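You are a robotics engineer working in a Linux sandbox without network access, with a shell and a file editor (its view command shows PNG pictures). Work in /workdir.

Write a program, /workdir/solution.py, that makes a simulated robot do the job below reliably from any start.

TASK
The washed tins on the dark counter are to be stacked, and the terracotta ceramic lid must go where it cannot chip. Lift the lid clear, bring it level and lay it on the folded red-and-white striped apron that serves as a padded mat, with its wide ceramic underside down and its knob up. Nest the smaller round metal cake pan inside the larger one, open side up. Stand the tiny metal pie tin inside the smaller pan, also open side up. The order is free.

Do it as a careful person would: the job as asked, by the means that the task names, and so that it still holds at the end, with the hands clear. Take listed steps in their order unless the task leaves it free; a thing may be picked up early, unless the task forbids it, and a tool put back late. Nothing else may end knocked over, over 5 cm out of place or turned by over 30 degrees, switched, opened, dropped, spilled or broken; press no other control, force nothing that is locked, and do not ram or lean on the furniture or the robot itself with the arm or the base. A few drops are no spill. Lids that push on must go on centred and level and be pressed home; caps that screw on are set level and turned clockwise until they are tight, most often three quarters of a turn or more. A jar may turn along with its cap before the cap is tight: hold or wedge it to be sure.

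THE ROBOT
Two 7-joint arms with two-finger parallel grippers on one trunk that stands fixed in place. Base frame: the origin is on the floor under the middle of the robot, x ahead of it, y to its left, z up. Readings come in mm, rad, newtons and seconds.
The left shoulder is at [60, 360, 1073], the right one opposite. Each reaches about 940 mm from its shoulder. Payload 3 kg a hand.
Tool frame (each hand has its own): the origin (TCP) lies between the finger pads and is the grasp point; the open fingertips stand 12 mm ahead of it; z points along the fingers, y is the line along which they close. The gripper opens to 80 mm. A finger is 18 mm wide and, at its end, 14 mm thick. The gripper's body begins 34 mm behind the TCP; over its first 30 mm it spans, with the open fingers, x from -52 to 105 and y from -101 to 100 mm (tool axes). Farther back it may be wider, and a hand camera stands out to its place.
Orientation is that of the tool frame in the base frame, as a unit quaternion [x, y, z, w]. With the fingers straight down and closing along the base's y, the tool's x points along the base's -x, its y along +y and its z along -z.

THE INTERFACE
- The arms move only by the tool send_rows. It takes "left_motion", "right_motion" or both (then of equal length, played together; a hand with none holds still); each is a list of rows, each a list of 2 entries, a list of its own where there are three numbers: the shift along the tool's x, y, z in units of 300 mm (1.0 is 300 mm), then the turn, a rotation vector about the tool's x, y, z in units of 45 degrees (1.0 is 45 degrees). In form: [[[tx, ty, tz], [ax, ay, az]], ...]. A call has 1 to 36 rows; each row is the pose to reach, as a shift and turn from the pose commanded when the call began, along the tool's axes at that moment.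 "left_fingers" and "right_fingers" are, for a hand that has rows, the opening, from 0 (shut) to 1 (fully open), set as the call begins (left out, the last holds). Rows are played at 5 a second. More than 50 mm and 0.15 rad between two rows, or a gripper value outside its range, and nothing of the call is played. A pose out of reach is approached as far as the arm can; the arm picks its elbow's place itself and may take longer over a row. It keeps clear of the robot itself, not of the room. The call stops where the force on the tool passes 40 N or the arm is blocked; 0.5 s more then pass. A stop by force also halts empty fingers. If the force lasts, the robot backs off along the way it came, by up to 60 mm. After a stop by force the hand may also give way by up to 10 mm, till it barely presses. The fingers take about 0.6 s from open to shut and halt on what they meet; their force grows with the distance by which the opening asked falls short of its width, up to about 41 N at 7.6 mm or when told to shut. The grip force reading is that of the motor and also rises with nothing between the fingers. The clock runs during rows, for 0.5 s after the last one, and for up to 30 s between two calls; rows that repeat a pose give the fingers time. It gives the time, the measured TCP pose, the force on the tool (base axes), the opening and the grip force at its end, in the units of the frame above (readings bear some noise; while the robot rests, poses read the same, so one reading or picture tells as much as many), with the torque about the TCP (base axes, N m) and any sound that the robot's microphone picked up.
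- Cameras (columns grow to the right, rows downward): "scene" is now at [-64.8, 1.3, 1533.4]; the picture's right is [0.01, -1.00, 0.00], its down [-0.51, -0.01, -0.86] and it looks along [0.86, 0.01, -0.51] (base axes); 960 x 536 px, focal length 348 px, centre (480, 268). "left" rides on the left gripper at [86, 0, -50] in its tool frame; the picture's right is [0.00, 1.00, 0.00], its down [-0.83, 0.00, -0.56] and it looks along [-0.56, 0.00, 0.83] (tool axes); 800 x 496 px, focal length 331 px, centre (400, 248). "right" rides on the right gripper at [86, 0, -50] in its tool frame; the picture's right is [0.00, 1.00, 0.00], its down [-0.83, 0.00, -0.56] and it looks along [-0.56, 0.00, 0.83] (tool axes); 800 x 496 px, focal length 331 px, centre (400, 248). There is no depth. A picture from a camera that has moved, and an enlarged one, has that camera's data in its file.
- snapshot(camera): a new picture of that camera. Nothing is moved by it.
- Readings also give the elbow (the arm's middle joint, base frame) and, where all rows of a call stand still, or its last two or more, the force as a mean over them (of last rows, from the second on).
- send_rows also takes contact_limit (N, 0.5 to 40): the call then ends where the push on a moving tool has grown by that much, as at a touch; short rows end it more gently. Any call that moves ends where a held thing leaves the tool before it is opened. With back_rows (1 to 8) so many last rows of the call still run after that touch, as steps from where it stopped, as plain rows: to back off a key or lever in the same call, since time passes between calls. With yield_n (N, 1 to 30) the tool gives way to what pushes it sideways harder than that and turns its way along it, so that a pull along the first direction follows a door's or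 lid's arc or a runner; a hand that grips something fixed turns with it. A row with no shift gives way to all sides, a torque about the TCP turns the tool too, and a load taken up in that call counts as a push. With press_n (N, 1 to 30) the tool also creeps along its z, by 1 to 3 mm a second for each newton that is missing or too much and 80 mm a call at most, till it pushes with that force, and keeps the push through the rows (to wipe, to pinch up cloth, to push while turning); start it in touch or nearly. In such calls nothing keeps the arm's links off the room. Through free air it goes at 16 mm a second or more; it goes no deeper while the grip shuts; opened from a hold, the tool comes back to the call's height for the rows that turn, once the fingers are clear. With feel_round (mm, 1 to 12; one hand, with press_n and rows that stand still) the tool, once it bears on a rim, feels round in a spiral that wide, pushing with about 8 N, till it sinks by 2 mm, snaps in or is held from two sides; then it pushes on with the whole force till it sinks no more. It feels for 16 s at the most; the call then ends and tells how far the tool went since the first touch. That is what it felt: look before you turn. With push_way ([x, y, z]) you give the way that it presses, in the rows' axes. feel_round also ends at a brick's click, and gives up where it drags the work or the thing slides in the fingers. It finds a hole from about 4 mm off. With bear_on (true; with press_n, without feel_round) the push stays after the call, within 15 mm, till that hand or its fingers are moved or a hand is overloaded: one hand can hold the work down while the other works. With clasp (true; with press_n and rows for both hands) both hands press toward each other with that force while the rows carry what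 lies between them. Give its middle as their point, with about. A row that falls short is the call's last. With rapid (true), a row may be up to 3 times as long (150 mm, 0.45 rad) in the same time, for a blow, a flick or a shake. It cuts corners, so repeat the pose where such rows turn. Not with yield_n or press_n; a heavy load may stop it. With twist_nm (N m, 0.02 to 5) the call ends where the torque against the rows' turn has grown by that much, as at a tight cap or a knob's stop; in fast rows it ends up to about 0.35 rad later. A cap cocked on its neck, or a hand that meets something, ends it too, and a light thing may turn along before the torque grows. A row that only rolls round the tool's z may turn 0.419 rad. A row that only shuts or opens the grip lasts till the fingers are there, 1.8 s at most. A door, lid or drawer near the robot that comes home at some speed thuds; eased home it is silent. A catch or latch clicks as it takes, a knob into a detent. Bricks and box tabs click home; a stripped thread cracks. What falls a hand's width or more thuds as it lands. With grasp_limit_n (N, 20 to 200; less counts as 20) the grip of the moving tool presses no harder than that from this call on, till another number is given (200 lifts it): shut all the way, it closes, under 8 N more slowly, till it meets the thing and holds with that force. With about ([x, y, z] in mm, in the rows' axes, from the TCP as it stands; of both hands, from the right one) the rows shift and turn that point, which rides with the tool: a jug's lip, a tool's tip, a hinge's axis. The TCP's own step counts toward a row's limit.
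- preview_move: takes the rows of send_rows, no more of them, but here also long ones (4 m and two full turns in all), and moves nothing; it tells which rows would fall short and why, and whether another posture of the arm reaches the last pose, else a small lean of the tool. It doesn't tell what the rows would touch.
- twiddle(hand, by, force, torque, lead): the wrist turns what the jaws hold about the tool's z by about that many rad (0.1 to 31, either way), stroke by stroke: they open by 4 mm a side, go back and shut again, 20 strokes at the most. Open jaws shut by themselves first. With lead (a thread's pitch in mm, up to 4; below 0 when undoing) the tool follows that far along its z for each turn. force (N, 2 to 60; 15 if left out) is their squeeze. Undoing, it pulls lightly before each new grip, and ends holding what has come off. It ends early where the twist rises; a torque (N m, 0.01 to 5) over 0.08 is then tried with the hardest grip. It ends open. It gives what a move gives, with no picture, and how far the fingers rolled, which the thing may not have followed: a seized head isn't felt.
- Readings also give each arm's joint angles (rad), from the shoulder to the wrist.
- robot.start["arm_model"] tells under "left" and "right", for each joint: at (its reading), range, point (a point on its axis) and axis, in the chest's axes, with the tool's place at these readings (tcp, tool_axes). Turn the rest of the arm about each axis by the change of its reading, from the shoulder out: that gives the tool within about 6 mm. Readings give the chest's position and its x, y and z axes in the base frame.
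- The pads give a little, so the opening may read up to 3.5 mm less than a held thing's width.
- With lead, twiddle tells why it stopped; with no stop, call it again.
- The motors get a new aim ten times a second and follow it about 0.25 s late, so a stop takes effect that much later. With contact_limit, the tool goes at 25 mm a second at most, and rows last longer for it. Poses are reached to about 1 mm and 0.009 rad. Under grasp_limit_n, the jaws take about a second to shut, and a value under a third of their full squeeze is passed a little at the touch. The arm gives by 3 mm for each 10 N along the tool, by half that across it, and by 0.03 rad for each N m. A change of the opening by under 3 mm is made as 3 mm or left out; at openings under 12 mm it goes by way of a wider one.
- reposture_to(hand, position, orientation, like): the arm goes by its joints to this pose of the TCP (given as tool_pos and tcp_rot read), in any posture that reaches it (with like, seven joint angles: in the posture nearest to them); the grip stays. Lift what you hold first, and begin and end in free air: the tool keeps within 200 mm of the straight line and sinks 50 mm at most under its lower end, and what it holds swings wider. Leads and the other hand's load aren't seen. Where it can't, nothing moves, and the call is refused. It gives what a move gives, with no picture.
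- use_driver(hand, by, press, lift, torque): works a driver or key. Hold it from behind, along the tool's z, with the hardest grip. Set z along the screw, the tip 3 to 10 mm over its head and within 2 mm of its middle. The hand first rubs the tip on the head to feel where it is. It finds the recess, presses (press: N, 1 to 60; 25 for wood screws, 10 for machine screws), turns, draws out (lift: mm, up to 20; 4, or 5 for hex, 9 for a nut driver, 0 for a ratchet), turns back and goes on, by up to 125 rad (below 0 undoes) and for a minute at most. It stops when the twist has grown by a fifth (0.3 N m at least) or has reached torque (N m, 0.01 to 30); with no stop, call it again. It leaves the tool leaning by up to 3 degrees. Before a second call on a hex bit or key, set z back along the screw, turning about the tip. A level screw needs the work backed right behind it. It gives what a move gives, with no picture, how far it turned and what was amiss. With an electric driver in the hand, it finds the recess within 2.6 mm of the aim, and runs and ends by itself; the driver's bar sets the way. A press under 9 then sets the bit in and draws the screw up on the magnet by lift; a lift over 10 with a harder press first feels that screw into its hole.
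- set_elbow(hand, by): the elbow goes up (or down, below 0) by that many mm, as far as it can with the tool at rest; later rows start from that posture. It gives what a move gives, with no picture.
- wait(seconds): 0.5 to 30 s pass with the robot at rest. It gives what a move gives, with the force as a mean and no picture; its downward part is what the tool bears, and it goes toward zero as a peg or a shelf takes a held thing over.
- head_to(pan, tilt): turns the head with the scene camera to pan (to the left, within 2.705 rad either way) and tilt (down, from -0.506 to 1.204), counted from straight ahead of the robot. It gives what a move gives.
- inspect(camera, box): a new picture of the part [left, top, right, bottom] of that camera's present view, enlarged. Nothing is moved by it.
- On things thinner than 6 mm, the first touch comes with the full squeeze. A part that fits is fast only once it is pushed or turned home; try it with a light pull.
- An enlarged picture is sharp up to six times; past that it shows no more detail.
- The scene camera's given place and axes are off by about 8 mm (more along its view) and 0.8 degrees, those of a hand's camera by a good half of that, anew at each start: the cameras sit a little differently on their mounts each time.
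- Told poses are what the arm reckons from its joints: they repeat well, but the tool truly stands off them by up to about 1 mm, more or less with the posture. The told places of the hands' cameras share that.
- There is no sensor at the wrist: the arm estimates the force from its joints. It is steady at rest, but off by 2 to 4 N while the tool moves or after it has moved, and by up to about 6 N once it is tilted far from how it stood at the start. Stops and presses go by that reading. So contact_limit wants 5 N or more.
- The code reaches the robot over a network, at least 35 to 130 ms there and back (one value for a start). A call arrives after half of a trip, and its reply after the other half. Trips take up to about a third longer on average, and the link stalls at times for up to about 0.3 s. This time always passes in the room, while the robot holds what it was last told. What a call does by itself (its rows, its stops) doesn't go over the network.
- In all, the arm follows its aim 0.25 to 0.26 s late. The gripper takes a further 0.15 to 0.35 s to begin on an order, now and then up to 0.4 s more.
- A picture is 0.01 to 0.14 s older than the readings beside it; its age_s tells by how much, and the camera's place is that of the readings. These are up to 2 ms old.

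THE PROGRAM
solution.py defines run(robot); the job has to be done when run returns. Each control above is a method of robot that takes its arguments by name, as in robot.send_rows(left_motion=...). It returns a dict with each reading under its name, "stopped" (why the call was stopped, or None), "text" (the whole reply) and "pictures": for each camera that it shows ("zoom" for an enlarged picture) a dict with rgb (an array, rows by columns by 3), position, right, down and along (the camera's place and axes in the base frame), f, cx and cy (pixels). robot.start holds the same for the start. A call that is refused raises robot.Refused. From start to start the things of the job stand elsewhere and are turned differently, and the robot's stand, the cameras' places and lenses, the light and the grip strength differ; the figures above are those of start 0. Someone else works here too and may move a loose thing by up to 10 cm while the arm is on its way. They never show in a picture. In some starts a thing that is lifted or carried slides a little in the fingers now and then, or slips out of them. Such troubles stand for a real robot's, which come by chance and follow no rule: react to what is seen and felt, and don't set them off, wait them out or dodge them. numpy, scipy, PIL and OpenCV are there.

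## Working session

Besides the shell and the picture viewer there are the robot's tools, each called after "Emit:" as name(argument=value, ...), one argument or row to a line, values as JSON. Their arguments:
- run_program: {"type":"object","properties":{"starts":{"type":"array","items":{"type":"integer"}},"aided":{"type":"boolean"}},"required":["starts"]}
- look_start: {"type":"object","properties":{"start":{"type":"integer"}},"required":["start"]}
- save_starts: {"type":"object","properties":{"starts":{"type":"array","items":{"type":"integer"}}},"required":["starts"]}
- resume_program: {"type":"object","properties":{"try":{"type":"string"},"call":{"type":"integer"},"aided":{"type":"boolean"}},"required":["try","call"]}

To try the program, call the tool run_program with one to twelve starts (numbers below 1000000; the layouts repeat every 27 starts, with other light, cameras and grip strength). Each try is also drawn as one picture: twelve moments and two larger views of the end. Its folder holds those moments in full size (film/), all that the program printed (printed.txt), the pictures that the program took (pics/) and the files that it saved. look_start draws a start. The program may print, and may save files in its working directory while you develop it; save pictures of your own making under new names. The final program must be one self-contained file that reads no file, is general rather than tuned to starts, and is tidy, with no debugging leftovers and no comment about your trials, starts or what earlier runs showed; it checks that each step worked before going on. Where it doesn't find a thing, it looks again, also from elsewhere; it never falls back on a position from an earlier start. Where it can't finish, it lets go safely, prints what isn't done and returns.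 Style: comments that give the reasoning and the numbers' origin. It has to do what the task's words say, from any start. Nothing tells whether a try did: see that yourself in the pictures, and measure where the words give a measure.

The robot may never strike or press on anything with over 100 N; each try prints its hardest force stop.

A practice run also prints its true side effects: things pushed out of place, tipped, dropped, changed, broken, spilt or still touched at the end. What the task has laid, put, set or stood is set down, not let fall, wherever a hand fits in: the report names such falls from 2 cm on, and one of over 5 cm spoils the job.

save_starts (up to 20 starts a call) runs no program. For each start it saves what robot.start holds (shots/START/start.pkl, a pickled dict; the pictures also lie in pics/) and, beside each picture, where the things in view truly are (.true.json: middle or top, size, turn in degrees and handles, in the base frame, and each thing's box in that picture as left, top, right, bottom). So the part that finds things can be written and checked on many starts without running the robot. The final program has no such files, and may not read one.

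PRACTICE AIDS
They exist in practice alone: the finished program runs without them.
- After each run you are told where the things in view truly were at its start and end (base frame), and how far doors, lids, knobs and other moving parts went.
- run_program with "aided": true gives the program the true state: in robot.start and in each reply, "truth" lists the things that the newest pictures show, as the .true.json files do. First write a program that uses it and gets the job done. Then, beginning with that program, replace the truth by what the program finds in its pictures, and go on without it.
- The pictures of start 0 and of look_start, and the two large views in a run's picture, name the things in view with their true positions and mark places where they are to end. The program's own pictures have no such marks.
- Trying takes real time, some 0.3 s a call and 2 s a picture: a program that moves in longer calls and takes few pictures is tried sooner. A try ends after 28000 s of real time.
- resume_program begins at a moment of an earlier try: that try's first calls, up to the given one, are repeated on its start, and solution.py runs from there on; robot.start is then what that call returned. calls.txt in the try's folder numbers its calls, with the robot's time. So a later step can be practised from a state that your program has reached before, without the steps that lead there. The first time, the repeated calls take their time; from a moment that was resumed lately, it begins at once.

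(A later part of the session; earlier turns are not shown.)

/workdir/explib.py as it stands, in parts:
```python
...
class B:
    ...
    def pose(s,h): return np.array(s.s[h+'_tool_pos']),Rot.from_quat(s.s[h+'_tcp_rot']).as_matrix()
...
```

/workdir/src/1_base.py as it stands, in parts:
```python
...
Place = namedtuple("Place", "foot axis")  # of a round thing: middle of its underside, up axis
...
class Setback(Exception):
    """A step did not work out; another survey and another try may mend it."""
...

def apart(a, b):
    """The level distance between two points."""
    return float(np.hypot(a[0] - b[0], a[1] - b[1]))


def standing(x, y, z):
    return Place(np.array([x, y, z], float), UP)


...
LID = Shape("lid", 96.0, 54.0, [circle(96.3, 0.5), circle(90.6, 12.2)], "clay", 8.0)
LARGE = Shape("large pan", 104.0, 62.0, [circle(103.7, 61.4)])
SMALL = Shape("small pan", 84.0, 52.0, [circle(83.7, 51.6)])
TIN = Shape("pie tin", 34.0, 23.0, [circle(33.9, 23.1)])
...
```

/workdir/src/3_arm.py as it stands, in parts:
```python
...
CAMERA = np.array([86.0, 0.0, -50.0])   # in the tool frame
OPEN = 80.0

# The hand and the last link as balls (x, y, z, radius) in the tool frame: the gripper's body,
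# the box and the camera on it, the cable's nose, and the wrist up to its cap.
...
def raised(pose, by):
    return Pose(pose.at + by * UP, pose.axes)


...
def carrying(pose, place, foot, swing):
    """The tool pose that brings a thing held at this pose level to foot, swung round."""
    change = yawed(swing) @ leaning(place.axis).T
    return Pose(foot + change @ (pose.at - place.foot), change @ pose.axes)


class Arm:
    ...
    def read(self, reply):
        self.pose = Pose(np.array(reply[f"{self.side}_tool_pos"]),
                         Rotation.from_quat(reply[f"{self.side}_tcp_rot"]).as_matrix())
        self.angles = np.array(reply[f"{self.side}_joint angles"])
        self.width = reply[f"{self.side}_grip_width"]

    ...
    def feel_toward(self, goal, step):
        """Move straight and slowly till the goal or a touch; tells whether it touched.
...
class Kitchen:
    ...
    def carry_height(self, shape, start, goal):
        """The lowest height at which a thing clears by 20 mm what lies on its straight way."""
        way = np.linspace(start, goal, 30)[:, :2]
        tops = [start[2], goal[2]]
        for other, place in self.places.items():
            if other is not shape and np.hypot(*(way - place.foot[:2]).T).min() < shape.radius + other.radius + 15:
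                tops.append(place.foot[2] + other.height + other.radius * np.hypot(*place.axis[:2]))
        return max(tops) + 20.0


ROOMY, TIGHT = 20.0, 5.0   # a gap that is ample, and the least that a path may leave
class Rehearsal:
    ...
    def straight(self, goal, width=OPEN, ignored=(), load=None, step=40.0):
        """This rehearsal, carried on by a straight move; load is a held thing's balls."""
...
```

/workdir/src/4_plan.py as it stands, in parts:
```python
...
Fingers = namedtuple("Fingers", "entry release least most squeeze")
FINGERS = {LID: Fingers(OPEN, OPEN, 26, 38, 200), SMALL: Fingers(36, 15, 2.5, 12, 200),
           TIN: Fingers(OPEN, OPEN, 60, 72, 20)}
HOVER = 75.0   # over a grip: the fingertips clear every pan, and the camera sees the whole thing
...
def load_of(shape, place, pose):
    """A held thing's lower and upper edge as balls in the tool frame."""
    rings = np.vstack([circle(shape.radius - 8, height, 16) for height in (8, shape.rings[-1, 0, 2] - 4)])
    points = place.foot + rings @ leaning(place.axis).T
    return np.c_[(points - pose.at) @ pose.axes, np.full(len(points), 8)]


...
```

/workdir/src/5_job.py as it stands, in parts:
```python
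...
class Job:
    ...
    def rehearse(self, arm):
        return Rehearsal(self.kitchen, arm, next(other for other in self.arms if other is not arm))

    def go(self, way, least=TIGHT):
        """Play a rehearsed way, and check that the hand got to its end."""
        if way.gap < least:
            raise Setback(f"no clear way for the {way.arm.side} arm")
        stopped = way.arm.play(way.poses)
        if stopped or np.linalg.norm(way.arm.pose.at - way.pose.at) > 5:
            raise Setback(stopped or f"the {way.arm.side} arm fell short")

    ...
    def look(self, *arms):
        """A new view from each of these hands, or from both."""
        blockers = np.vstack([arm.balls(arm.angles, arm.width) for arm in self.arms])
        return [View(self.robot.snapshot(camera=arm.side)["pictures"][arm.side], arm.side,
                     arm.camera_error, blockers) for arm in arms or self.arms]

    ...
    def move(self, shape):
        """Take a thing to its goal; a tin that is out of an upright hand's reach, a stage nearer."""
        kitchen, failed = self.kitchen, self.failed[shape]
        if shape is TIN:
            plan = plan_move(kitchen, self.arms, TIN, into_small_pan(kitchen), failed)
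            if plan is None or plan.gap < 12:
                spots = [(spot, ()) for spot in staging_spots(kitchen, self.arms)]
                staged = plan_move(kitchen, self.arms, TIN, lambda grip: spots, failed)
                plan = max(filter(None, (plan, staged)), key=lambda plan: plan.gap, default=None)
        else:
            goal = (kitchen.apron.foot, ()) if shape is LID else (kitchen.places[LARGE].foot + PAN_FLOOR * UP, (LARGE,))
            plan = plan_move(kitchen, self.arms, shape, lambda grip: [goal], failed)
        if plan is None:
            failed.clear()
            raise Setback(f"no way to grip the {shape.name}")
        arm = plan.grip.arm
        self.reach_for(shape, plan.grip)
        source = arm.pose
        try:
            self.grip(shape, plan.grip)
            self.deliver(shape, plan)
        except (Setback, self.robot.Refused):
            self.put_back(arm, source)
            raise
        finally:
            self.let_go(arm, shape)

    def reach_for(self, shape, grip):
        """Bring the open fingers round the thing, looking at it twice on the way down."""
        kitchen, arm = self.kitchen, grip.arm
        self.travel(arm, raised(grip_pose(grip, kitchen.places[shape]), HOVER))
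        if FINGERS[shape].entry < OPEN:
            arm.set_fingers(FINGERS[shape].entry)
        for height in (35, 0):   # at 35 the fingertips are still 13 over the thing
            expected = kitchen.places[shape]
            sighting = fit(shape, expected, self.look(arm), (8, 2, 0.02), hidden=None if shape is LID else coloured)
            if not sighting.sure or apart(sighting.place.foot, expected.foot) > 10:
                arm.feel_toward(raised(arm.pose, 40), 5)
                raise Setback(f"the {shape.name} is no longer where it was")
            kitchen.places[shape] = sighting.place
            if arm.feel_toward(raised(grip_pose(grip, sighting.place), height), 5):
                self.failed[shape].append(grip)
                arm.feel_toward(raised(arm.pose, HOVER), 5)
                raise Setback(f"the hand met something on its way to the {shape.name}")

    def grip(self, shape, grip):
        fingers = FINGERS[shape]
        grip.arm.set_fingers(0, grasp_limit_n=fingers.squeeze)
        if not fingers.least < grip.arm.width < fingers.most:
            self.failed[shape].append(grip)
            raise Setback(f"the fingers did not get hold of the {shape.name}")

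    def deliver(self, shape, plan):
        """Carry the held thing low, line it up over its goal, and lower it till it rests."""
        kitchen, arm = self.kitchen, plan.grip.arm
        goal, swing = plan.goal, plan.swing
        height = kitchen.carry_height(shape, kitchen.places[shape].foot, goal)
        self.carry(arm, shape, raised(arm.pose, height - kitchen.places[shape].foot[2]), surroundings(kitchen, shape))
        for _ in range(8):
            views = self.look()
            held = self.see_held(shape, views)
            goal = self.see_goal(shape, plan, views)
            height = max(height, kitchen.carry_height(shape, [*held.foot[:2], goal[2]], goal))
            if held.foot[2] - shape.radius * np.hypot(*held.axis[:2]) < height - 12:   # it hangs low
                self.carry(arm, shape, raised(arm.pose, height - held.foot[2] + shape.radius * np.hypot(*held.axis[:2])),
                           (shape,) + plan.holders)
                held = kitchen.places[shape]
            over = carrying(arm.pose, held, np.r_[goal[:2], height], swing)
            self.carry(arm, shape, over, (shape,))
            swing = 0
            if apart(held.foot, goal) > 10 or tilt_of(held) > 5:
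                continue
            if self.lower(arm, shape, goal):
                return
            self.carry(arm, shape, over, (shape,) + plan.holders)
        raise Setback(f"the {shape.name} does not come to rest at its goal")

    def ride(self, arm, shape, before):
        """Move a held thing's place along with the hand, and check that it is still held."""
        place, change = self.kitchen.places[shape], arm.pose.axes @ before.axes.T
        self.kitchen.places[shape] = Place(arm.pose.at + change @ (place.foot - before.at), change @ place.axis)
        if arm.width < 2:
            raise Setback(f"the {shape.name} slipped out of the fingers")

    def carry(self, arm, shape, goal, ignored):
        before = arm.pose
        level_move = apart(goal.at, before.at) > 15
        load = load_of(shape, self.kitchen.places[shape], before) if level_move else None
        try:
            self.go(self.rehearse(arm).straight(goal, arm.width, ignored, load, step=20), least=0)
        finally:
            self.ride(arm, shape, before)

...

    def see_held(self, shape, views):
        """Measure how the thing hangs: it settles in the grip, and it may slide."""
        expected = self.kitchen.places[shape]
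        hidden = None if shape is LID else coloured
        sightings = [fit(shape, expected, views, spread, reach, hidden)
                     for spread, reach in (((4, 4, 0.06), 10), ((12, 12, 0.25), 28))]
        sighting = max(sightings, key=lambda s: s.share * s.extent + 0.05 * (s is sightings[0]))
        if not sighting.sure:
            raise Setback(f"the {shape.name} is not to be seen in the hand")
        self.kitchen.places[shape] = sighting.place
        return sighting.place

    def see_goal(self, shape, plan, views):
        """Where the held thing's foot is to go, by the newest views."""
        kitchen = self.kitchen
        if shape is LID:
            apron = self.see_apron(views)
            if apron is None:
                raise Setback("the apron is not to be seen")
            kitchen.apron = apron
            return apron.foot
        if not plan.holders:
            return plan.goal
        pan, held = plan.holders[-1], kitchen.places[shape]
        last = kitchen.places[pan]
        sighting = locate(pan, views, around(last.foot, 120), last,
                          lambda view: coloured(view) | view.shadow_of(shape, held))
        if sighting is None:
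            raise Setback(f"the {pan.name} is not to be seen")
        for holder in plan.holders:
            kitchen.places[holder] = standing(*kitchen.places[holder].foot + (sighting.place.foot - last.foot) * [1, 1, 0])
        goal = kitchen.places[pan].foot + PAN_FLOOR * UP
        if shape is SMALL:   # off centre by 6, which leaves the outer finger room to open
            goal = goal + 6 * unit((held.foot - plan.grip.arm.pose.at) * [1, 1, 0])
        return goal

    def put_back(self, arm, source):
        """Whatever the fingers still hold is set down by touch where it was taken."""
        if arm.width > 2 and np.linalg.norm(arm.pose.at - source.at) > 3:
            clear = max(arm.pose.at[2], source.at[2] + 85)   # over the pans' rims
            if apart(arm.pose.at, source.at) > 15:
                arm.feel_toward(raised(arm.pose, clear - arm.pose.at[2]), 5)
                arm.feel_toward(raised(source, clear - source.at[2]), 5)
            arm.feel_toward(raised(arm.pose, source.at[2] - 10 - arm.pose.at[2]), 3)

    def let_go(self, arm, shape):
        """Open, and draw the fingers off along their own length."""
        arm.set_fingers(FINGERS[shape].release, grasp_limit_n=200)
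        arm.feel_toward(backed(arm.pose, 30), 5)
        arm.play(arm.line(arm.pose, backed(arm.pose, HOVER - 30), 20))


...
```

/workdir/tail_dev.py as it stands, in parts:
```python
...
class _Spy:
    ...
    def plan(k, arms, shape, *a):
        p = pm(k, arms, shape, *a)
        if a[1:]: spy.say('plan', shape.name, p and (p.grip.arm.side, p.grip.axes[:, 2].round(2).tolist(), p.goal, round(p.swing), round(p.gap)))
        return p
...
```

View /workdir/tmp_m.png

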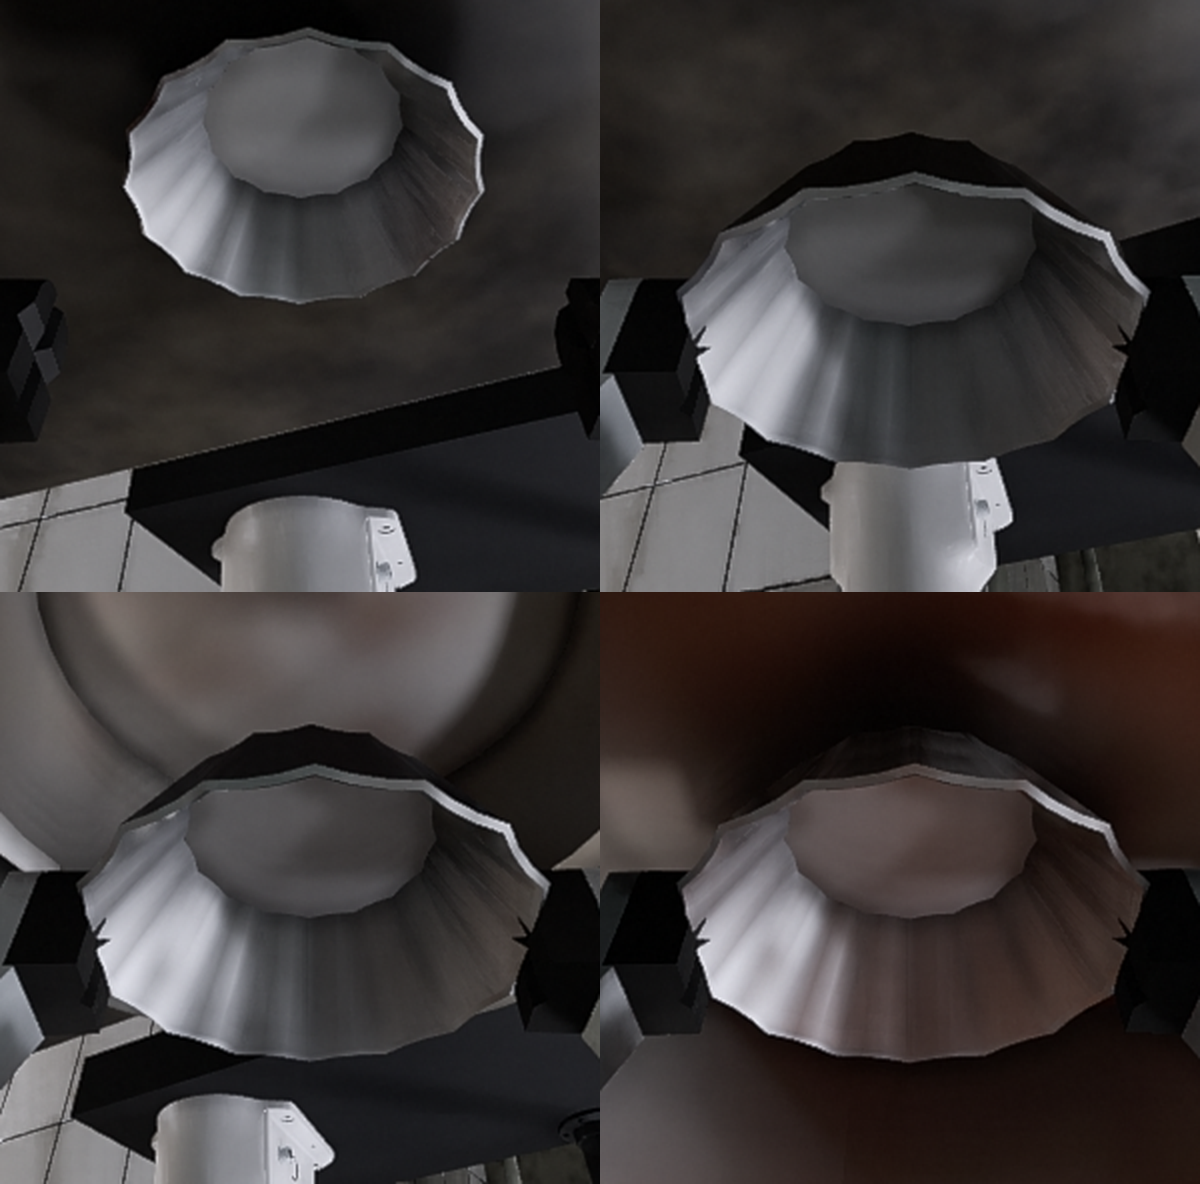

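```bash
cd /workdir && python3 - <<'EOF'
import re
p='src/4_plan.py'; s=open(p).read()
s=s.replace("SMALL: Fingers(36, 15, 2.5, 12, 200)","SMALL: Fingers(36, 13, 1.5, 12, 200)").replace("Fingers(OPEN, OPEN, 60, 72, 20)","Fingers(OPEN, OPEN, 54, 73, 20)").replace("Fingers(OPEN, OPEN, 26, 38, 200)","Fingers(OPEN, OPEN, 20, 42, 200)")
open(p,'w').write(s)

p='src/1_base.py'; s=open(p).read()
s=s.replace('''def apart(a, b):''','''def droop(shape, place):
    """How far a tilted thing's edge hangs below its middle."""
    return shape.radius * np.hypot(*place.axis[:2])


def apart(a, b):''')
open(p,'w').write(s)

p='src/3_arm.py'; s=open(p).read()
s=s.replace("other.height + other.radius * np.hypot(*place.axis[:2]))","other.height + droop(other, place))")
open(p,'w').write(s)

p='src/5_job.py'; s=open(p).read()
a=s.index("        arm = plan.grip.arm\n        self.reach_for"); b=s.index("    def reach_for")
s=s[:a]+'''        arm = plan.grip.arm
        self.reach_for(shape, plan.grip)
        source, origin = arm.pose, kitchen.places[shape].foot
        try:
            self.grip(shape, plan.grip)
            self.deliver(shape, plan)
        except (Setback, self.robot.Refused):
            self.put_back(arm, shape, source, origin)
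            raise
        finally:
            self.let_go(arm, shape)

'''+s[b:]
a=s.index("    def deliver"); b=s.index("    def see_held")
s=s[:a]+'''    def deliver(self, shape, plan):
        """Carry the held thing low, line it up over its goal, and lower it till it rests."""
        kitchen, arm = self.kitchen, plan.grip.arm
        goal, swing = plan.goal, plan.swing
        self.lift(arm, shape, kitchen.carry_height(shape, kitchen.places[shape].foot, goal))
        for _ in range(8):
            views = self.look()
            held = self.see_held(shape, views)
            goal = self.see_goal(shape, plan, views)
            height = kitchen.carry_height(shape, np.r_[held.foot[:2], goal[2]], goal)
            if held.foot[2] - droop(shape, held) < height - 12:
                self.lift(arm, shape, height)
            self.carry(shape, self.way_over(shape, plan, goal, height, swing))
            swing = 0
            # After a long move or a large turn the thing is measured again before it goes down.
            if apart(held.foot, goal) < 10 and droop(shape, held) < 8 and self.lower(arm, shape, goal):
                return
        raise Setback(f"the {shape.name} does not come to rest at its goal")

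    def lift(self, arm, shape, height):
        """Straight up, till the held thing's lowest edge is at this height."""
        held = self.kitchen.places[shape]
        up = raised(arm.pose, height - held.foot[2] + droop(shape, held))
        self.carry(shape, self.rehearse(arm).straight(up, arm.width, (LID, LARGE, SMALL, TIN), step=20))

    def way_over(self, shape, plan, goal, height, swing):
        """A way that levels the held thing over its goal, swung so that it can go down there."""
        arm, held = plan.grip.arm, self.kitchen.places[shape]
        load = load_of(shape, held, arm.pose) if apart(held.foot, goal) > 15 else None
        if droop(shape, held) < 4:   # as level as the pictures can tell
            held = standing(*held.foot)
        best_gap, best = -np.inf, None
        for extra in (0, 12, -12, 25, -25, 45, -45):
            over = carrying(arm.pose, held, np.r_[goal[:2], height], swing + extra)
            way = self.rehearse(arm).straight(over, arm.width, (shape,), load, step=20)
            gap = way.straight(raised(over, goal[2] - height), FINGERS[shape].release, (shape,) + plan.holders).gap
            if best is None or gap > best_gap + 2:
                best_gap, best = gap, way
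            if best_gap > TIGHT:
                break
        if best_gap < 0:
            raise Setback(f"no clear way for the {shape.name}")
        return best

    def carry(self, shape, way):
        before = way.arm.pose
        try:
            self.go(way, least=0)
        finally:
            self.ride(way.arm, shape, before)

    def ride(self, arm, shape, before):
        """Move a held thing's place along with the hand, and check that it is still held."""
        place, change = self.kitchen.places[shape], arm.pose.axes @ before.axes.T
        self.kitchen.places[shape] = Place(arm.pose.at + change @ (place.foot - before.at), change @ place.axis)
        if arm.width < SHUT:
            raise Setback(f"the {shape.name} slipped out of the fingers")

    def lower(self, arm, shape, goal):
        """Set the held thing down by touch; tells whether it is then seen to rest at its goal."""
        before = arm.pose
        drop = self.kitchen.places[shape].foot[2] - goal[2]
        if not arm.feel_toward(raised(before, 12 - drop), 5):
            arm.feel_toward(raised(before, -10 - drop), 2.5)
        self.ride(arm, shape, before)
        held = self.see_held(shape, self.look())
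        return abs(held.foot[2] - goal[2]) < 6 and droop(shape, held) < 10

'''+s[b:]
s=s.replace('''        if shape is SMALL:   # off centre by 6, which leaves the outer finger room to open
            goal = goal + 6 *''','''        if shape is SMALL:   # off centre by 8, which leaves the outer finger room to open
            goal = goal + 8 *''')
a=s.index("    def put_back"); b=s.index("    def let_go")
s=s[:a]+'''    def put_back(self, arm, shape, source, origin):
        """Whatever the fingers still hold is set down by touch where it was taken."""
        if arm.width < SHUT or np.linalg.norm(arm.pose.at - source.at) < 3:
            return
        if apart(arm.pose.at, source.at) > 15:
            here = np.r_[self.kitchen.places[shape].foot[:2], origin[2]]
            over = raised(source, self.kitchen.carry_height(shape, here, origin) - origin[2])
            arm.feel_toward(raised(arm.pose, max(0, over.at[2] - arm.pose.at[2])), 5)
            arm.feel_toward(over, 5)
        arm.feel_toward(raised(arm.pose, source.at[2] - 10 - arm.pose.at[2]), 3)

'''+s[b:]
open(p,'w').write(s)
p='src/3_arm.py'; s=open(p).read()
s=s.replace("OPEN = 80.0\n","OPEN = 80.0\nSHUT = 1.5   # the pan's wall, the thinnest thing held, reads 3\n")
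open(p,'w').write(s)
p='src/4_plan.py'; s=open(p).read()
s=s.replace("Fingers(36, 13, 1.5, 12, 200)","Fingers(36, 13, SHUT, 12, 200)")
open(p,'w').write(s)
EOF
./build.sh tail_dev.py; cat t2.py; cat tab.py
```

```text
1226 solution.py
# offline planner test with true places
from dev import *
import sys
class Fake:
    def __init__(s,n): s.start=pickle.load(open(f'shots/{n}/start.pkl','rb'))
def setup(n,rng=None):
    r=Fake(n); T=truth(n)
    arms=[Arm(r,s) for s in SIDES]
    k=Kitchen()
    for a,o in zip(arms,arms[::-1]):
        w=Rehearsal(k,a,o).travel(post_of(a))
        if w.gap<10: print('  post gap',a.side,w.gap)
        a.pose,a.angles=w.pose,w.angles
    k.wall=1015; dr=[t for nm,t in T.items() if nm in('pink macaron drawer','green leaf drawer','gold star drawer')]
    ends={'pink macaron drawer':0,'green leaf drawer':0,'gold star drawer':0,'green macaron drawer':128,'brown leaf drawer':128,'yellow macaron drawer':256}
    k.right_end=([T[nm]['centre'][1]+o for nm,o in ends.items() if nm in T]+[-38])[0]+38-530
    c=lambda nm,z: standing(*T[nm]['centre'][:2],z)
    k.tub=c('cocoa tub',905); k.apron=Mat(c('folded apron',925).foot,0)
    k.places={LID:Place(c('filter lid',966).foot,unit(np.array([-0.06,0,1]))),LARGE:c('round cake pan',905),SMALL:c('small cake pan',905),TIN:c('empty pie tin',905)}
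    return k,arms
def desc(p,t):
    if p is None: return f'NONE {t:.1f}s'
    z=p.grip.axes[:,2]
    return f"{p.grip.arm.side[0]} c{p.grip.cost:.0f} t{np.degrees(np.arccos(-z[2])):.0f} h{np.degrees(np.arctan2(z[1],z[0])):.0f} s{p.swing:.0f} g{p.gap:.0f} {t:.1f}s"
if __name__=='__main__':
  for n in (map(int,sys.argv[1:]) if sys.argv[1:] else range(27)):
    k,arms=setup(n); o=[n,k.right_end]
    t=time.time(); p=plan_move(k,arms,LID,lambda g:[(k.apron.foot,())]); o.append(desc(p,time.time()-t))
    k.places[LID]=standing(*k.apron.foot)
    t=time.time(); p=plan_move(k,arms,SMALL,lambda g:[(k.places[LARGE].foot+4*UP,(LARGE,))]); o.append(desc(p,time.time()-t))
    k.places[SMALL]=standing(*k.places[LARGE].foot+4*UP)
    for _ in range(2):
        spots=staging_spots(k,arms)
        t=time.time(); p=plan_move(k,arms,TIN,lambda g:[(k.places[SMALL].foot+4*UP,(LARGE,SMALL))] if upright(g) else [(s,()) for s in spots]); o.append(desc(p,time.time()-t))
        if p is None or upright(p.grip): break
        k.places[TIN]=standing(*p.goal); o.append(p.goal[:2])
    print(*o,sep=' | ',flush=True)
import json,pickle,glob,os
import numpy as np
for s in sorted(int(x) for x in os.listdir('shots')):
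    T={}
    for c in ['scene','left','right']:
        for t in json.load(open(f'shots/{s}/pics/000_{c}.true.json'))['things']:
            T[t['name']]=t
    d=pickle.load(open(f'shots/{s}/start.pkl','rb'))
    o=f'{s:2d} '
    for n in ['filter lid','round cake pan','small cake pan','empty pie tin','folded apron','cocoa tub']:
        t=T.get(n)
        o+=f"| {[int(x) for x in t['centre']]} {int(t['yaw'])},{t['tilt']} " if t else '| none '
    print(o)
    print('     ',[T[n]['size'] for n in ['filter lid','round cake pan','small cake pan','empty pie tin','folded apron'] if n in T], T['small cake pan']['foot_top_z'], d['left_tool_pos'],d['right_tool_pos'],d['head pan, tilt'], set(T)-{'filter lid','round cake pan','small cake pan','empty pie tin','folded apron','cocoa tub','dirty pan','cocoa tub lid','pink macaron drawer','green leaf drawer','gold star drawer'})
```

Emit:
run_program(
  starts=[4,12,13,20,24,19],
  aided=true,
)

```text
start 4: the program ran to its end; ended at 174 s after 106 calls; force stops 0; side effects: none; picture: runs/008_start4/film.png
truly, at the start (base frame, mm): filter lid middle [666.0, -170.0, 993.0], turned 0.0 degrees; folded apron middle [805.0, -458.0, 915.0], turned -172.0 degrees; small cake pan middle [612.0, 47.0, 931.0], turned 19.0 degrees; empty pie tin middle [901.0, 154.0, 917.0], turned 46.0 degrees; dirty pan top [612.0, 47.0, 909.0], turned 19.0 degrees; cocoa tub lid middle [703.0, 315.0, 1086.0], turned 0.0 degrees; cocoa tub middle [703.0, 315.0, 996.0], turned 0.0 degrees; round cake pan middle [663.0, -170.0, 936.0], turned 0.0 degrees; yellow macaron drawer middle [899.0, -344.0, 1273.0], slid to 0.0 (shut 0.0, open 115.0); brown macaron drawer middle [899.0, -472.0, 1273.0], slid to 0.0 (shut 0.0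, open 115.0); oats tub lid middle [728.0, 510.0, 1076.0], turned 0.0 degrees; purple butterfly drawer middle [899.0, -344.0, 1358.0], slid to 0.0 (shut 0.0, open 115.0); matchbox middle [583.0, 490.0, 914.0], turned 8.0 degrees; orange butterfly drawer middle [899.0, -472.0, 1358.0], slid to 0.0 (shut 0.0, open 115.0); green macaron drawer middle [899.0, -216.0, 1273.0], slid to 0.0 (shut 0.0, open 115.0); brown leaf drawer middle [899.0, -216.0, 1358.0], slid to 0.0 (shut 0.0, open 115.0)
truly, at the end (base frame, mm): filter lid middle [802.0, -449.0, 952.0], turned -60.0 degrees; folded apron middle [805.0, -458.0, 915.0], turned -172.0 degrees; small cake pan middle [667.0, -173.0, 935.0], turned 19.0 degrees; round pan top [660.0, -168.0, 909.0], turned 0.0 degrees; empty pie tin middle [873.0, 217.0, 917.0], turned 43.0 degrees; dirty pan top [667.0, -173.0, 913.0], turned 19.0 degrees; cocoa tub lid middle [703.0, 315.0, 1086.0], turned 0.0 degrees; yellow macaron drawer middle [899.0, -344.0, 1273.0], slid to 0.0 (shut 0.0, open 115.0); brown macaron drawer middle [899.0, -472.0, 1273.0], slid to 0.0 (shut 0.0, open 115.0); purple butterfly drawer middle [899.0, -344.0, 1358.0], slid to 0.0 (shut 0.0, open 115.0); orange butterfly drawer middle [899.0, -472.0, 1358.0], slid to 0.0 (shut 0.0, open 115.0); red heart drawer middle [899.0, -344.0, 1443.0], slid to 0.0 (shut 0.0, open 115.0); white heart drawer middle [899.0, -472.0, 1443.0], slid to 0.0 (shut 0.0, open 115.0); cocoa tub middle [703.0, 315.0, 996.0], turned 0.0 degrees; green macaron drawer middle [899.0, -216.0, 1273.0], slid to 0.0 (shut 0.0, open 115.0); brown leaf drawer middle [899.0, -216.0, 1358.0], slid to 0.0 (shut 0.0, open 115.0)
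truly, parts that move: yellow macaron drawer slides from 0 (shut) to 115 (open) mm: 0 at the start, 0 to 0 on the way, 0 at the end; brown macaron drawer slides from 0 (shut) to 115 (open) mm: 0 at the start, 0 to 0 on the way, 0 at the end; purple butterfly drawer slides from 0 (shut) to 115 (open) mm: 0 at the start, 0 to 0 on the way, 0 at the end; orange butterfly drawer slides from 0 (shut) to 115 (open) mm: 0 at the start, 0 to 0 on the way, 0 at the end; green macaron drawer slides from 0 (shut) to 115 (open) mm: 0 at the start, 0 to 0 on the way, 0 at the end; brown leaf drawer slides from 0 (shut) to 115 (open) mm: 0 at the start, 0 to 0 on the way, 0 at the end; pink macaron drawer slides from 0 (shut) to 115 (open) mm: 0 at the start, 0 to 0 on the way, 0 at the end; green leaf drawer slides from 0 (shut) to 115 (open) mm: 0 at the start, 0 to 0 on the way, 0 at the end
Setback: the pie tin is no longer where it was
Setback: no way to grip the pie tin
Setback: no way to grip the pie tin
Setback: no way to grip the pie tin
Setback: no way to grip the pie tin
Setback: no way to grip the pie tin
Setback: no way to grip the pie tin
Setback: no way to grip the pie tin
Setback: no way to grip the pie tin
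Setback: no way to grip the pie tin
Setback: no way to grip the pie tin
Setback: no way to grip the pie tin
Setback: no way to grip the pie tin
Not done: stand the pie tin in the small pan

start 12: the program ran to its end; ended at 322 s after 172 calls; force stops 0; side effects: none; picture: runs/008_start12/film.png
truly, at the start (base frame, mm): filter lid middle [609.0, -170.0, 993.0], turned 0.0 degrees; folded apron middle [657.0, -473.0, 915.0], turned 85.0 degrees; small cake pan middle [601.0, 108.0, 931.0], turned 20.0 degrees; empty pie tin middle [834.0, 192.0, 917.0], turned -53.0 degrees; dirty pan top [601.0, 108.0, 909.0], turned 20.0 degrees; cocoa tub lid middle [646.0, 315.0, 1086.0], turned 0.0 degrees; cocoa tub middle [646.0, 315.0, 996.0], turned 0.0 degrees; cinnamon jar middle [866.0, 395.0, 1180.0], turned -70.0 degrees; guava paste tub lid middle [876.0, 380.0, 1091.0], turned 0.0 degrees; pink macaron drawer middle [899.0, -88.0, 1273.0], slid to 0.0 (shut 0.0, open 115.0); oats tub lid middle [671.0, 510.0, 1076.0], turned 0.0 degrees; guava paste tub middle [876.0, 380.0, 999.0], turned 0.0 degrees; round cake pan middle [606.0, -170.0, 936.0], turned 0.0 degrees; green leaf drawer middle [899.0, -88.0, 1358.0], slid to 0.0 (shut 0.0, open 115.0); oats tub middle [671.0, 510.0, 991.0], turned 0.0 degrees; yellow macaron drawer middle [899.0, -344.0, 1273.0], slid to 0.0 (shut 0.0, open 115.0)
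truly, at the end (base frame, mm): filter lid middle [655.0, -465.0, 952.0], turned -64.0 degrees; folded apron middle [657.0, -473.0, 915.0], turned 85.0 degrees; small cake pan middle [612.0, -173.0, 935.0], turned 17.0 degrees; round pan top [605.0, -168.0, 909.0], turned 0.0 degrees; empty pie tin middle [614.0, -174.0, 925.0], turned -64.0 degrees; dirty pan top [612.0, -173.0, 913.0], turned 17.0 degrees; cocoa tub lid middle [646.0, 315.0, 1086.0], turned 0.0 degrees; yellow macaron drawer middle [899.0, -344.0, 1273.0], slid to 0.0 (shut 0.0, open 115.0); brown macaron drawer middle [899.0, -472.0, 1273.0], slid to 0.0 (shut 0.0, open 115.0); purple butterfly drawer middle [899.0, -344.0, 1358.0], slid to 0.0 (shut 0.0, open 115.0); orange butterfly drawer middle [899.0, -472.0, 1358.0], slid to 0.0 (shut 0.0, open 115.0); cocoa tub middle [646.0, 315.0, 996.0], turned 0.0 degrees; red heart drawer middle [899.0, -344.0, 1443.0], slid to 0.0 (shut 0.0, open 115.0); white heart drawer middle [899.0, -472.0, 1443.0], slid to 0.0 (shut 0.0, open 115.0); green macaron drawer middle [899.0, -216.0, 1273.0], slid to 0.0 (shut 0.0, open 115.0); brown leaf drawer middle [899.0, -216.0, 1358.0], slid to 0.0 (shut 0.0, open 115.0)
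truly, parts that move: pink macaron drawer slides from 0 (shut) to 115 (open) mm: 0 at the start, 0 to 0 on the way, 0 at the end; green leaf drawer slides from 0 (shut) to 115 (open) mm: 0 at the start, 0 to 0 on the way, 0 at the end; yellow macaron drawer slides from 0 (shut) to 115 (open) mm: 0 at the start, 0 to 0 on the way, 0 at the end; purple butterfly drawer slides from 0 (shut) to 115 (open) mm: 0 at the start, 0 to 0 on the way, 0 at the end; green macaron drawer slides from 0 (shut) to 115 (open) mm: 0 at the start, 0 to 0 on the way, 0 at the end; brown macaron drawer slides from 0 (shut) to 115 (open) mm: 0 at the start, 0 to 0 on the way, 0 at the end; red heart drawer slides from 0 (shut) to 115 (open) mm: 0 at the start, 0 to 0 on the way, 0 at the end; brown leaf drawer slides from 0 (shut) to 115 (open) mm: 0 at the start, 0 to 0 on the way, 0 at the end
Setback: the small pan is not to be seen in the hand
Setback: the small pan is no longer where it was
Setback: the small pan slipped out of the fingers
Done: the lid lies on the apron, and the pans and the tin are nested.

start 13: the program ran to its end; ended at 208 s after 123 calls; force stops 0; side effects: none; picture: runs/008_start13/film.png
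truly, at the start (base frame, mm): filter lid middle [670.0, -70.0, 993.0], turned 0.0 degrees; folded apron middle [740.0, -345.0, 915.0], turned -67.0 degrees; small cake pan middle [617.0, 182.0, 931.0], turned -167.0 degrees; empty pie tin middle [854.0, 269.0, 917.0], turned -180.0 degrees; dirty pan top [617.0, 182.0, 909.0], turned -167.0 degrees; cocoa tub lid middle [707.0, 415.0, 1086.0], turned 0.0 degrees; cocoa tub middle [707.0, 415.0, 996.0], turned 0.0 degrees; pink macaron drawer middle [899.0, 12.0, 1273.0], slid to 0.0 (shut 0.0, open 115.0); round cake pan middle [667.0, -70.0, 936.0], turned 0.0 degrees; yellow macaron drawer middle [899.0, -244.0, 1273.0], slid to 0.0 (shut 0.0, open 115.0); green leaf drawer middle [899.0, 12.0, 1358.0], slid to 0.0 (shut 0.0, open 115.0); brown macaron drawer middle [899.0, -372.0, 1273.0], slid to 0.0 (shut 0.0, open 115.0); purple butterfly drawer middle [899.0, -244.0, 1358.0], slid to 0.0 (shut 0.0, open 115.0); green macaron drawer middle [899.0, -116.0, 1273.0], slid to 0.0 (shut 0.0, open 115.0); brown leaf drawer middle [899.0, -116.0, 1358.0], slid to 0.0 (shut 0.0, open 115.0)
truly, at the end (base frame, mm): filter lid middle [738.0, -335.0, 952.0], turned -59.0 degrees; folded apron middle [740.0, -345.0, 915.0], turned -67.0 degrees; small cake pan middle [672.0, -73.0, 935.0], turned 171.0 degrees; round pan top [665.0, -68.0, 909.0], turned 0.0 degrees; empty pie tin middle [674.0, -74.0, 925.0], turned -169.0 degrees; dirty pan top [672.0, -73.0, 913.0], turned 171.0 degrees; brown macaron drawer middle [899.0, -372.0, 1273.0], slid to 0.0 (shut 0.0, open 115.0); orange butterfly drawer middle [899.0, -372.0, 1358.0], slid to 0.0 (shut 0.0, open 115.0); cocoa tub lid middle [707.0, 415.0, 1086.0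], turned 0.0 degrees; yellow macaron drawer middle [899.0, -244.0, 1273.0], slid to 0.0 (shut 0.0, open 115.0); pink macaron drawer middle [899.0, 12.0, 1273.0], slid to 0.0 (shut 0.0, open 115.0); purple butterfly drawer middle [899.0, -244.0, 1358.0], slid to 0.0 (shut 0.0, open 115.0); green leaf drawer middle [899.0, 12.0, 1358.0], slid to 0.0 (shut 0.0, open 115.0); cocoa tub middle [707.0, 415.0, 996.0], turned 0.0 degrees; green macaron drawer middle [899.0, -116.0, 1273.0], slid to 0.0 (shut 0.0, open 115.0); brown leaf drawer middle [899.0, -116.0, 1358.0], slid to 0.0 (shut 0.0, open 115.0)
truly, parts that move: pink macaron drawer slides from 0 (shut) to 115 (open) mm: 0 at the start, 0 to 0 on the way, 0 at the end; yellow macaron drawer slides from 0 (shut) to 115 (open) mm: 0 at the start, 0 to 0 on the way, 0 at the end; green leaf drawer slides from 0 (shut) to 115 (open) mm: 0 at the start, 0 to 0 on the way, 0 at the end; brown macaron drawer slides from 0 (shut) to 115 (open) mm: 0 at the start, 0 to 0 on the way, 0 at the end; purple butterfly drawer slides from 0 (shut) to 115 (open) mm: 0 at the start, 0 to 0 on the way, 0 at the end; green macaron drawer slides from 0 (shut) to 115 (open) mm: 0 at the start, 0 to 0 on the way, 0 at the end; brown leaf drawer slides from 0 (shut) to 115 (open) mm: 0 at the start, 0 to 0 on the way, 0 at the end; counter middle drawer slides from 0 (shut) to 330 (open) mm: 0 at the start, 0 to 0 on the way, 0 at the end
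Done: the lid lies on the apron, and the pans and the tin are nested.

start 20: the program ran to its end; ended at 204 s after 122 calls; force stops 0; side effects: none; picture: runs/008_start20/film.png
truly, at the start (base frame, mm): filter lid middle [643.0, -170.0, 993.0], turned 0.0 degrees; folded apron middle [623.0, -433.0, 915.0], turned 75.0 degrees; small cake pan middle [642.0, 66.0, 931.0], turned -57.0 degrees; empty pie tin middle [818.0, -134.0, 917.0], turned 50.0 degrees; dirty pan top [642.0, 66.0, 909.0], turned -57.0 degrees; cocoa tub lid middle [680.0, 315.0, 1086.0], turned 0.0 degrees; cocoa tub middle [680.0, 315.0, 996.0], turned 0.0 degrees; round cake pan middle [640.0, -170.0, 936.0], turned 0.0 degrees; brown macaron drawer middle [899.0, -422.0, 1273.0], slid to 0.0 (shut 0.0, open 115.0); orange butterfly drawer middle [899.0, -422.0, 1358.0], slid to 0.0 (shut 0.0, open 115.0); yellow macaron drawer middle [899.0, -294.0, 1273.0], slid to 0.0 (shut 0.0, open 115.0); pink macaron drawer middle [899.0, -38.0, 1273.0], slid to 0.0 (shut 0.0, open 115.0); purple butterfly drawer middle [899.0, -294.0, 1358.0], slid to 0.0 (shut 0.0, open 115.0)
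truly, at the end (base frame, mm): filter lid middle [620.0, -430.0, 952.0], turned -12.0 degrees; folded apron middle [623.0, -433.0, 915.0], turned 75.0 degrees; small cake pan middle [641.0, -173.0, 935.0], turned -54.0 degrees; round pan top [636.0, -168.0, 909.0], turned 0.0 degrees; empty pie tin middle [642.0, -174.0, 925.0], turned 52.0 degrees; dirty pan top [641.0, -173.0, 913.0], turned -54.0 degrees; cocoa tub lid middle [680.0, 315.0, 1086.0], turned 0.0 degrees; brown macaron drawer middle [899.0, -422.0, 1273.0], slid to 0.0 (shut 0.0, open 115.0); orange butterfly drawer middle [899.0, -422.0, 1358.0], slid to 0.0 (shut 0.0, open 115.0); yellow macaron drawer middle [899.0, -294.0, 1273.0], slid to 0.0 (shut 0.0, open 115.0); purple butterfly drawer middle [899.0, -294.0, 1358.0], slid to 0.0 (shut 0.0, open 115.0); cocoa tub middle [680.0, 315.0, 996.0], turned 0.0 degrees; white heart drawer middle [899.0, -422.0, 1443.0], slid to 0.0 (shut 0.0, open 115.0); red heart drawer middle [899.0, -294.0, 1443.0], slid to 0.0 (shut 0.0, open 115.0); pink macaron drawer middle [899.0, -38.0, 1273.0], slid to 0.0 (shut 0.0, open 115.0); green leaf drawer middle [899.0, -38.0, 1358.0], slid to 0.0 (shut 0.0, open 115.0)
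truly, parts that move: brown macaron drawer slides from 0 (shut) to 115 (open) mm: 0 at the start, 0 to 0 on the way, 0 at the end; orange butterfly drawer slides from 0 (shut) to 115 (open) mm: 0 at the start, 0 to 0 on the way, 0 at the end; yellow macaron drawer slides from 0 (shut) to 115 (open) mm: 0 at the start, 0 to 0 on the way, 0 at the end; pink macaron drawer slides from 0 (shut) to 115 (open) mm: 0 at the start, 0 to 0 on the way, 0 at the end; purple butterfly drawer slides from 0 (shut) to 115 (open) mm: 0 at the start, 0 to 0 on the way, 0 at the end; green leaf drawer slides from 0 (shut) to 115 (open) mm: 0 at the start, 0 to 0 on the way, 0 at the end; gold star drawer slides from 0 (shut) to 115 (open) mm: 0 at the start, 0 to 0 on the way, 0 at the end; white heart drawer slides from 0 (shut) to 115 (open) mm: 0 at the start, 0 to 0 on the way, 0 at the end
Done: the lid lies on the apron, and the pans and the tin are nested.

start 24: the program ran to its end; ended at 239 s after 125 calls; force stops 0; side effects: none; picture: runs/008_start24/film.png
truly, at the start (base frame, mm): filter lid middle [609.0, -70.0, 993.0], turned 0.0 degrees; folded apron middle [793.0, -334.0, 915.0], turned -46.0 degrees; small cake pan middle [620.0, 194.0, 931.0], turned 166.0 degrees; empty pie tin middle [957.0, 197.0, 917.0], turned 63.0 degrees; dirty pan top [620.0, 194.0, 909.0], turned 166.0 degrees; round cake pan middle [606.0, -70.0, 936.0], turned 0.0 degrees; cocoa tub lid middle [646.0, 415.0, 1086.0], turned 0.0 degrees; cocoa tub middle [646.0, 415.0, 996.0], turned 0.0 degrees; yellow macaron drawer middle [899.0, -244.0, 1273.0], slid to 0.0 (shut 0.0, open 115.0); green macaron drawer middle [899.0, -116.0, 1273.0], slid to 0.0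 (shut 0.0, open 115.0); purple butterfly drawer middle [899.0, -244.0, 1358.0], slid to 0.0 (shut 0.0, open 115.0); brown leaf drawer middle [899.0, -116.0, 1358.0], slid to 0.0 (shut 0.0, open 115.0); orange butterfly drawer middle [899.0, -372.0, 1358.0], slid to 0.0 (shut 0.0, open 115.0)
truly, at the end (base frame, mm): filter lid middle [791.0, -325.0, 952.0], turned -60.0 degrees; folded apron middle [793.0, -334.0, 915.0], turned -46.0 degrees; small cake pan middle [610.0, -70.0, 935.0], turned 160.0 degrees; round pan top [604.0, -71.0, 909.0], turned 0.0 degrees; empty pie tin middle [579.0, 140.0, 917.0], turned 20.0 degrees; dirty pan top [610.0, -70.0, 913.0], turned 160.0 degrees; round cake pan middle [604.0, -71.0, 936.0], turned 0.0 degrees; cocoa tub middle [646.0, 415.0, 996.0], turned 0.0 degrees; cocoa tub lid middle [646.0, 415.0, 1086.0], turned 0.0 degrees; counter middle drawer middle [676.0, 150.0, 691.0], slid to 0.0 (shut 0.0, open 330.0); brown macaron drawer middle [899.0, -372.0, 1273.0], slid to 0.0 (shut 0.0, open 115.0); orange butterfly drawer middle [899.0, -372.0, 1358.0], slid to 0.0 (shut 0.0, open 115.0); white heart drawer middle [899.0, -372.0, 1443.0], slid to 0.0 (shut 0.0, open 115.0); yellow macaron drawer middle [899.0, -244.0, 1273.0], slid to 0.0 (shut 0.0, open 115.0); purple butterfly drawer middle [899.0, -244.0, 1358.0], slid to 0.0 (shut 0.0, open 115.0); red heart drawer middle [899.0, -244.0, 1443.0], slid to 0.0 (shut 0.0, open 115.0)
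truly, parts that move: yellow macaron drawer slides from 0 (shut) to 115 (open) mm: 0 at the start, 0 to 0 on the way, 0 at the end; green macaron drawer slides from 0 (shut) to 115 (open) mm: 0 at the start, 0 to 0 on the way, 0 at the end; purple butterfly drawer slides from 0 (shut) to 115 (open) mm: 0 at the start, 0 to 0 on the way, 0 at the end; brown leaf drawer slides from 0 (shut) to 115 (open) mm: 0 at the start, 0 to 0 on the way, 0 at the end; orange butterfly drawer slides from 0 (shut) to 115 (open) mm: 0 at the start, 0 to 0 on the way, 0 at the end; white heart drawer slides from 0 (shut) to 115 (open) mm: 0 at the start, 0 to 0 on the way, 0 at the end; red heart drawer slides from 0 (shut) to 115 (open) mm: 0 at the start, 0 to 0 on the way, 0 at the end; yellow rose drawer slides from 0 (shut) to 115 (open) mm: 0 at the start, 0 to 0 on the way, 0 at the end
Setback: the small pan slipped out of the fingers
Setback: the small pan is no longer where it was
Setback: no clear way for the left arm
Setback: no clear way for the left arm
Setback: no clear way for the left arm
Setback: no clear way for the left arm
Setback: no clear way for the left arm
Setback: no clear way for the left arm
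Setback: no clear way for the left arm
Setback: no clear way for the left arm
Setback: no clear way for the left arm
Setback: no clear way for the left arm
Setback: no clear way for the left arm
Not done: stand the pie tin in the small pan

start 19: the program ran to its end; ended at 191 s after 106 calls; force stops 0; side effects: none; picture: runs/008_start19/film.png
truly, at the start (base frame, mm): filter lid middle [665.0, -120.0, 993.0], turned 0.0 degrees; folded apron middle [871.0, -403.0, 915.0], turned -15.0 degrees; small cake pan middle [671.0, 133.0, 931.0], turned -7.0 degrees; empty pie tin middle [902.0, -138.0, 917.0], turned -75.0 degrees; dirty pan top [671.0, 133.0, 909.0], turned -7.0 degrees; cocoa tub lid middle [702.0, 365.0, 1086.0], turned 0.0 degrees; cocoa tub middle [702.0, 365.0, 996.0], turned 0.0 degrees; yellow macaron drawer middle [899.0, -294.0, 1273.0], slid to 0.0 (shut 0.0, open 115.0); round cake pan middle [662.0, -120.0, 936.0], turned 0.0 degrees; green macaron drawer middle [899.0, -166.0, 1273.0], slid to 0.0 (shut 0.0, open 115.0); purple butterfly drawer middle [899.0, -294.0, 1358.0], slid to 0.0 (shut 0.0, open 115.0); orange butterfly drawer middle [899.0, -422.0, 1358.0], slid to 0.0 (shut 0.0, open 115.0); pink macaron drawer middle [899.0, -38.0, 1273.0], slid to 0.0 (shut 0.0, open 115.0); brown leaf drawer middle [899.0, -166.0, 1358.0], slid to 0.0 (shut 0.0, open 115.0); red heart drawer middle [899.0, -294.0, 1443.0], slid to 0.0 (shut 0.0, open 115.0); green leaf drawer middle [899.0, -38.0, 1358.0], slid to 0.0 (shut 0.0, open 115.0)
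truly, at the end (base frame, mm): filter lid middle [868.0, -392.0, 952.0], turned -12.0 degrees; folded apron middle [871.0, -403.0, 915.0], turned -15.0 degrees; small cake pan middle [667.0, -123.0, 935.0], turned -11.0 degrees; round pan top [660.0, -119.0, 909.0], turned -1.0 degrees; empty pie tin middle [954.0, -145.0, 917.0], turned -75.0 degrees; dirty pan top [667.0, -123.0, 913.0], turned -11.0 degrees; cocoa tub lid middle [702.0, 365.0, 1086.0], turned 0.0 degrees; brown macaron drawer middle [899.0, -422.0, 1273.0], slid to 0.0 (shut 0.0, open 115.0); orange butterfly drawer middle [899.0, -422.0, 1358.0], slid to 0.0 (shut 0.0, open 115.0); yellow macaron drawer middle [899.0, -294.0, 1273.0], slid to 0.0 (shut 0.0, open 115.0); purple butterfly drawer middle [899.0, -294.0, 1358.0], slid to 0.0 (shut 0.0, open 115.0); white heart drawer middle [899.0, -422.0, 1443.0], slid to 0.0 (shut 0.0, open 115.0); red heart drawer middle [899.0, -294.0, 1443.0], slid to 0.0 (shut 0.0, open 115.0); cocoa tub middle [702.0, 365.0, 996.0], turned 0.0 degrees; pink macaron drawer middle [899.0, -38.0, 1273.0], slid to 0.0 (shut 0.0, open 115.0); green leaf drawer middle [899.0, -38.0, 1358.0], slid to 0.0 (shut 0.0, open 115.0)
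truly, parts that move: yellow macaron drawer slides from 0 (shut) to 115 (open) mm: 0 at the start, 0 to 0 on the way, 0 at the end; green macaron drawer slides from 0 (shut) to 115 (open) mm: 0 at the start, 0 to 0 on the way, 0 at the end; purple butterfly drawer slides from 0 (shut) to 115 (open) mm: 0 at the start, 0 to 0 on the way, 0 at the end; orange butterfly drawer slides from 0 (shut) to 115 (open) mm: 0 at the start, 0 to 0 on the way, 0 at the end; pink macaron drawer slides from 0 (shut) to 115 (open) mm: 0 at the start, 0 to 0 on the way, 0 at the end; brown leaf drawer slides from 0 (shut) to 115 (open) mm: 0 at the start, 0 to 0 on the way, 0 at the end; red heart drawer slides from 0 (shut) to 115 (open) mm: 0 at the start, 0 to 0 on the way, 0 at the end; green leaf drawer slides from 0 (shut) to 115 (open) mm: 0 at the start, 0 to 0 on the way, 0 at the end
Setback: the pie tin is no longer where it was
Setback: no way to grip the pie tin
Setback: no way to grip the pie tin
Setback: no way to grip the pie tin
Setback: no way to grip the pie tin
Setback: no way to grip the pie tin
Setback: no way to grip the pie tin
Setback: no way to grip the pie tin
Setback: no way to grip the pie tin
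Setback: no way to grip the pie tin
Setback: no way to grip the pie tin
Setback: no way to grip the pie tin
Setback: no way to grip the pie tin
Not done: stand the pie tin in the small pan
```

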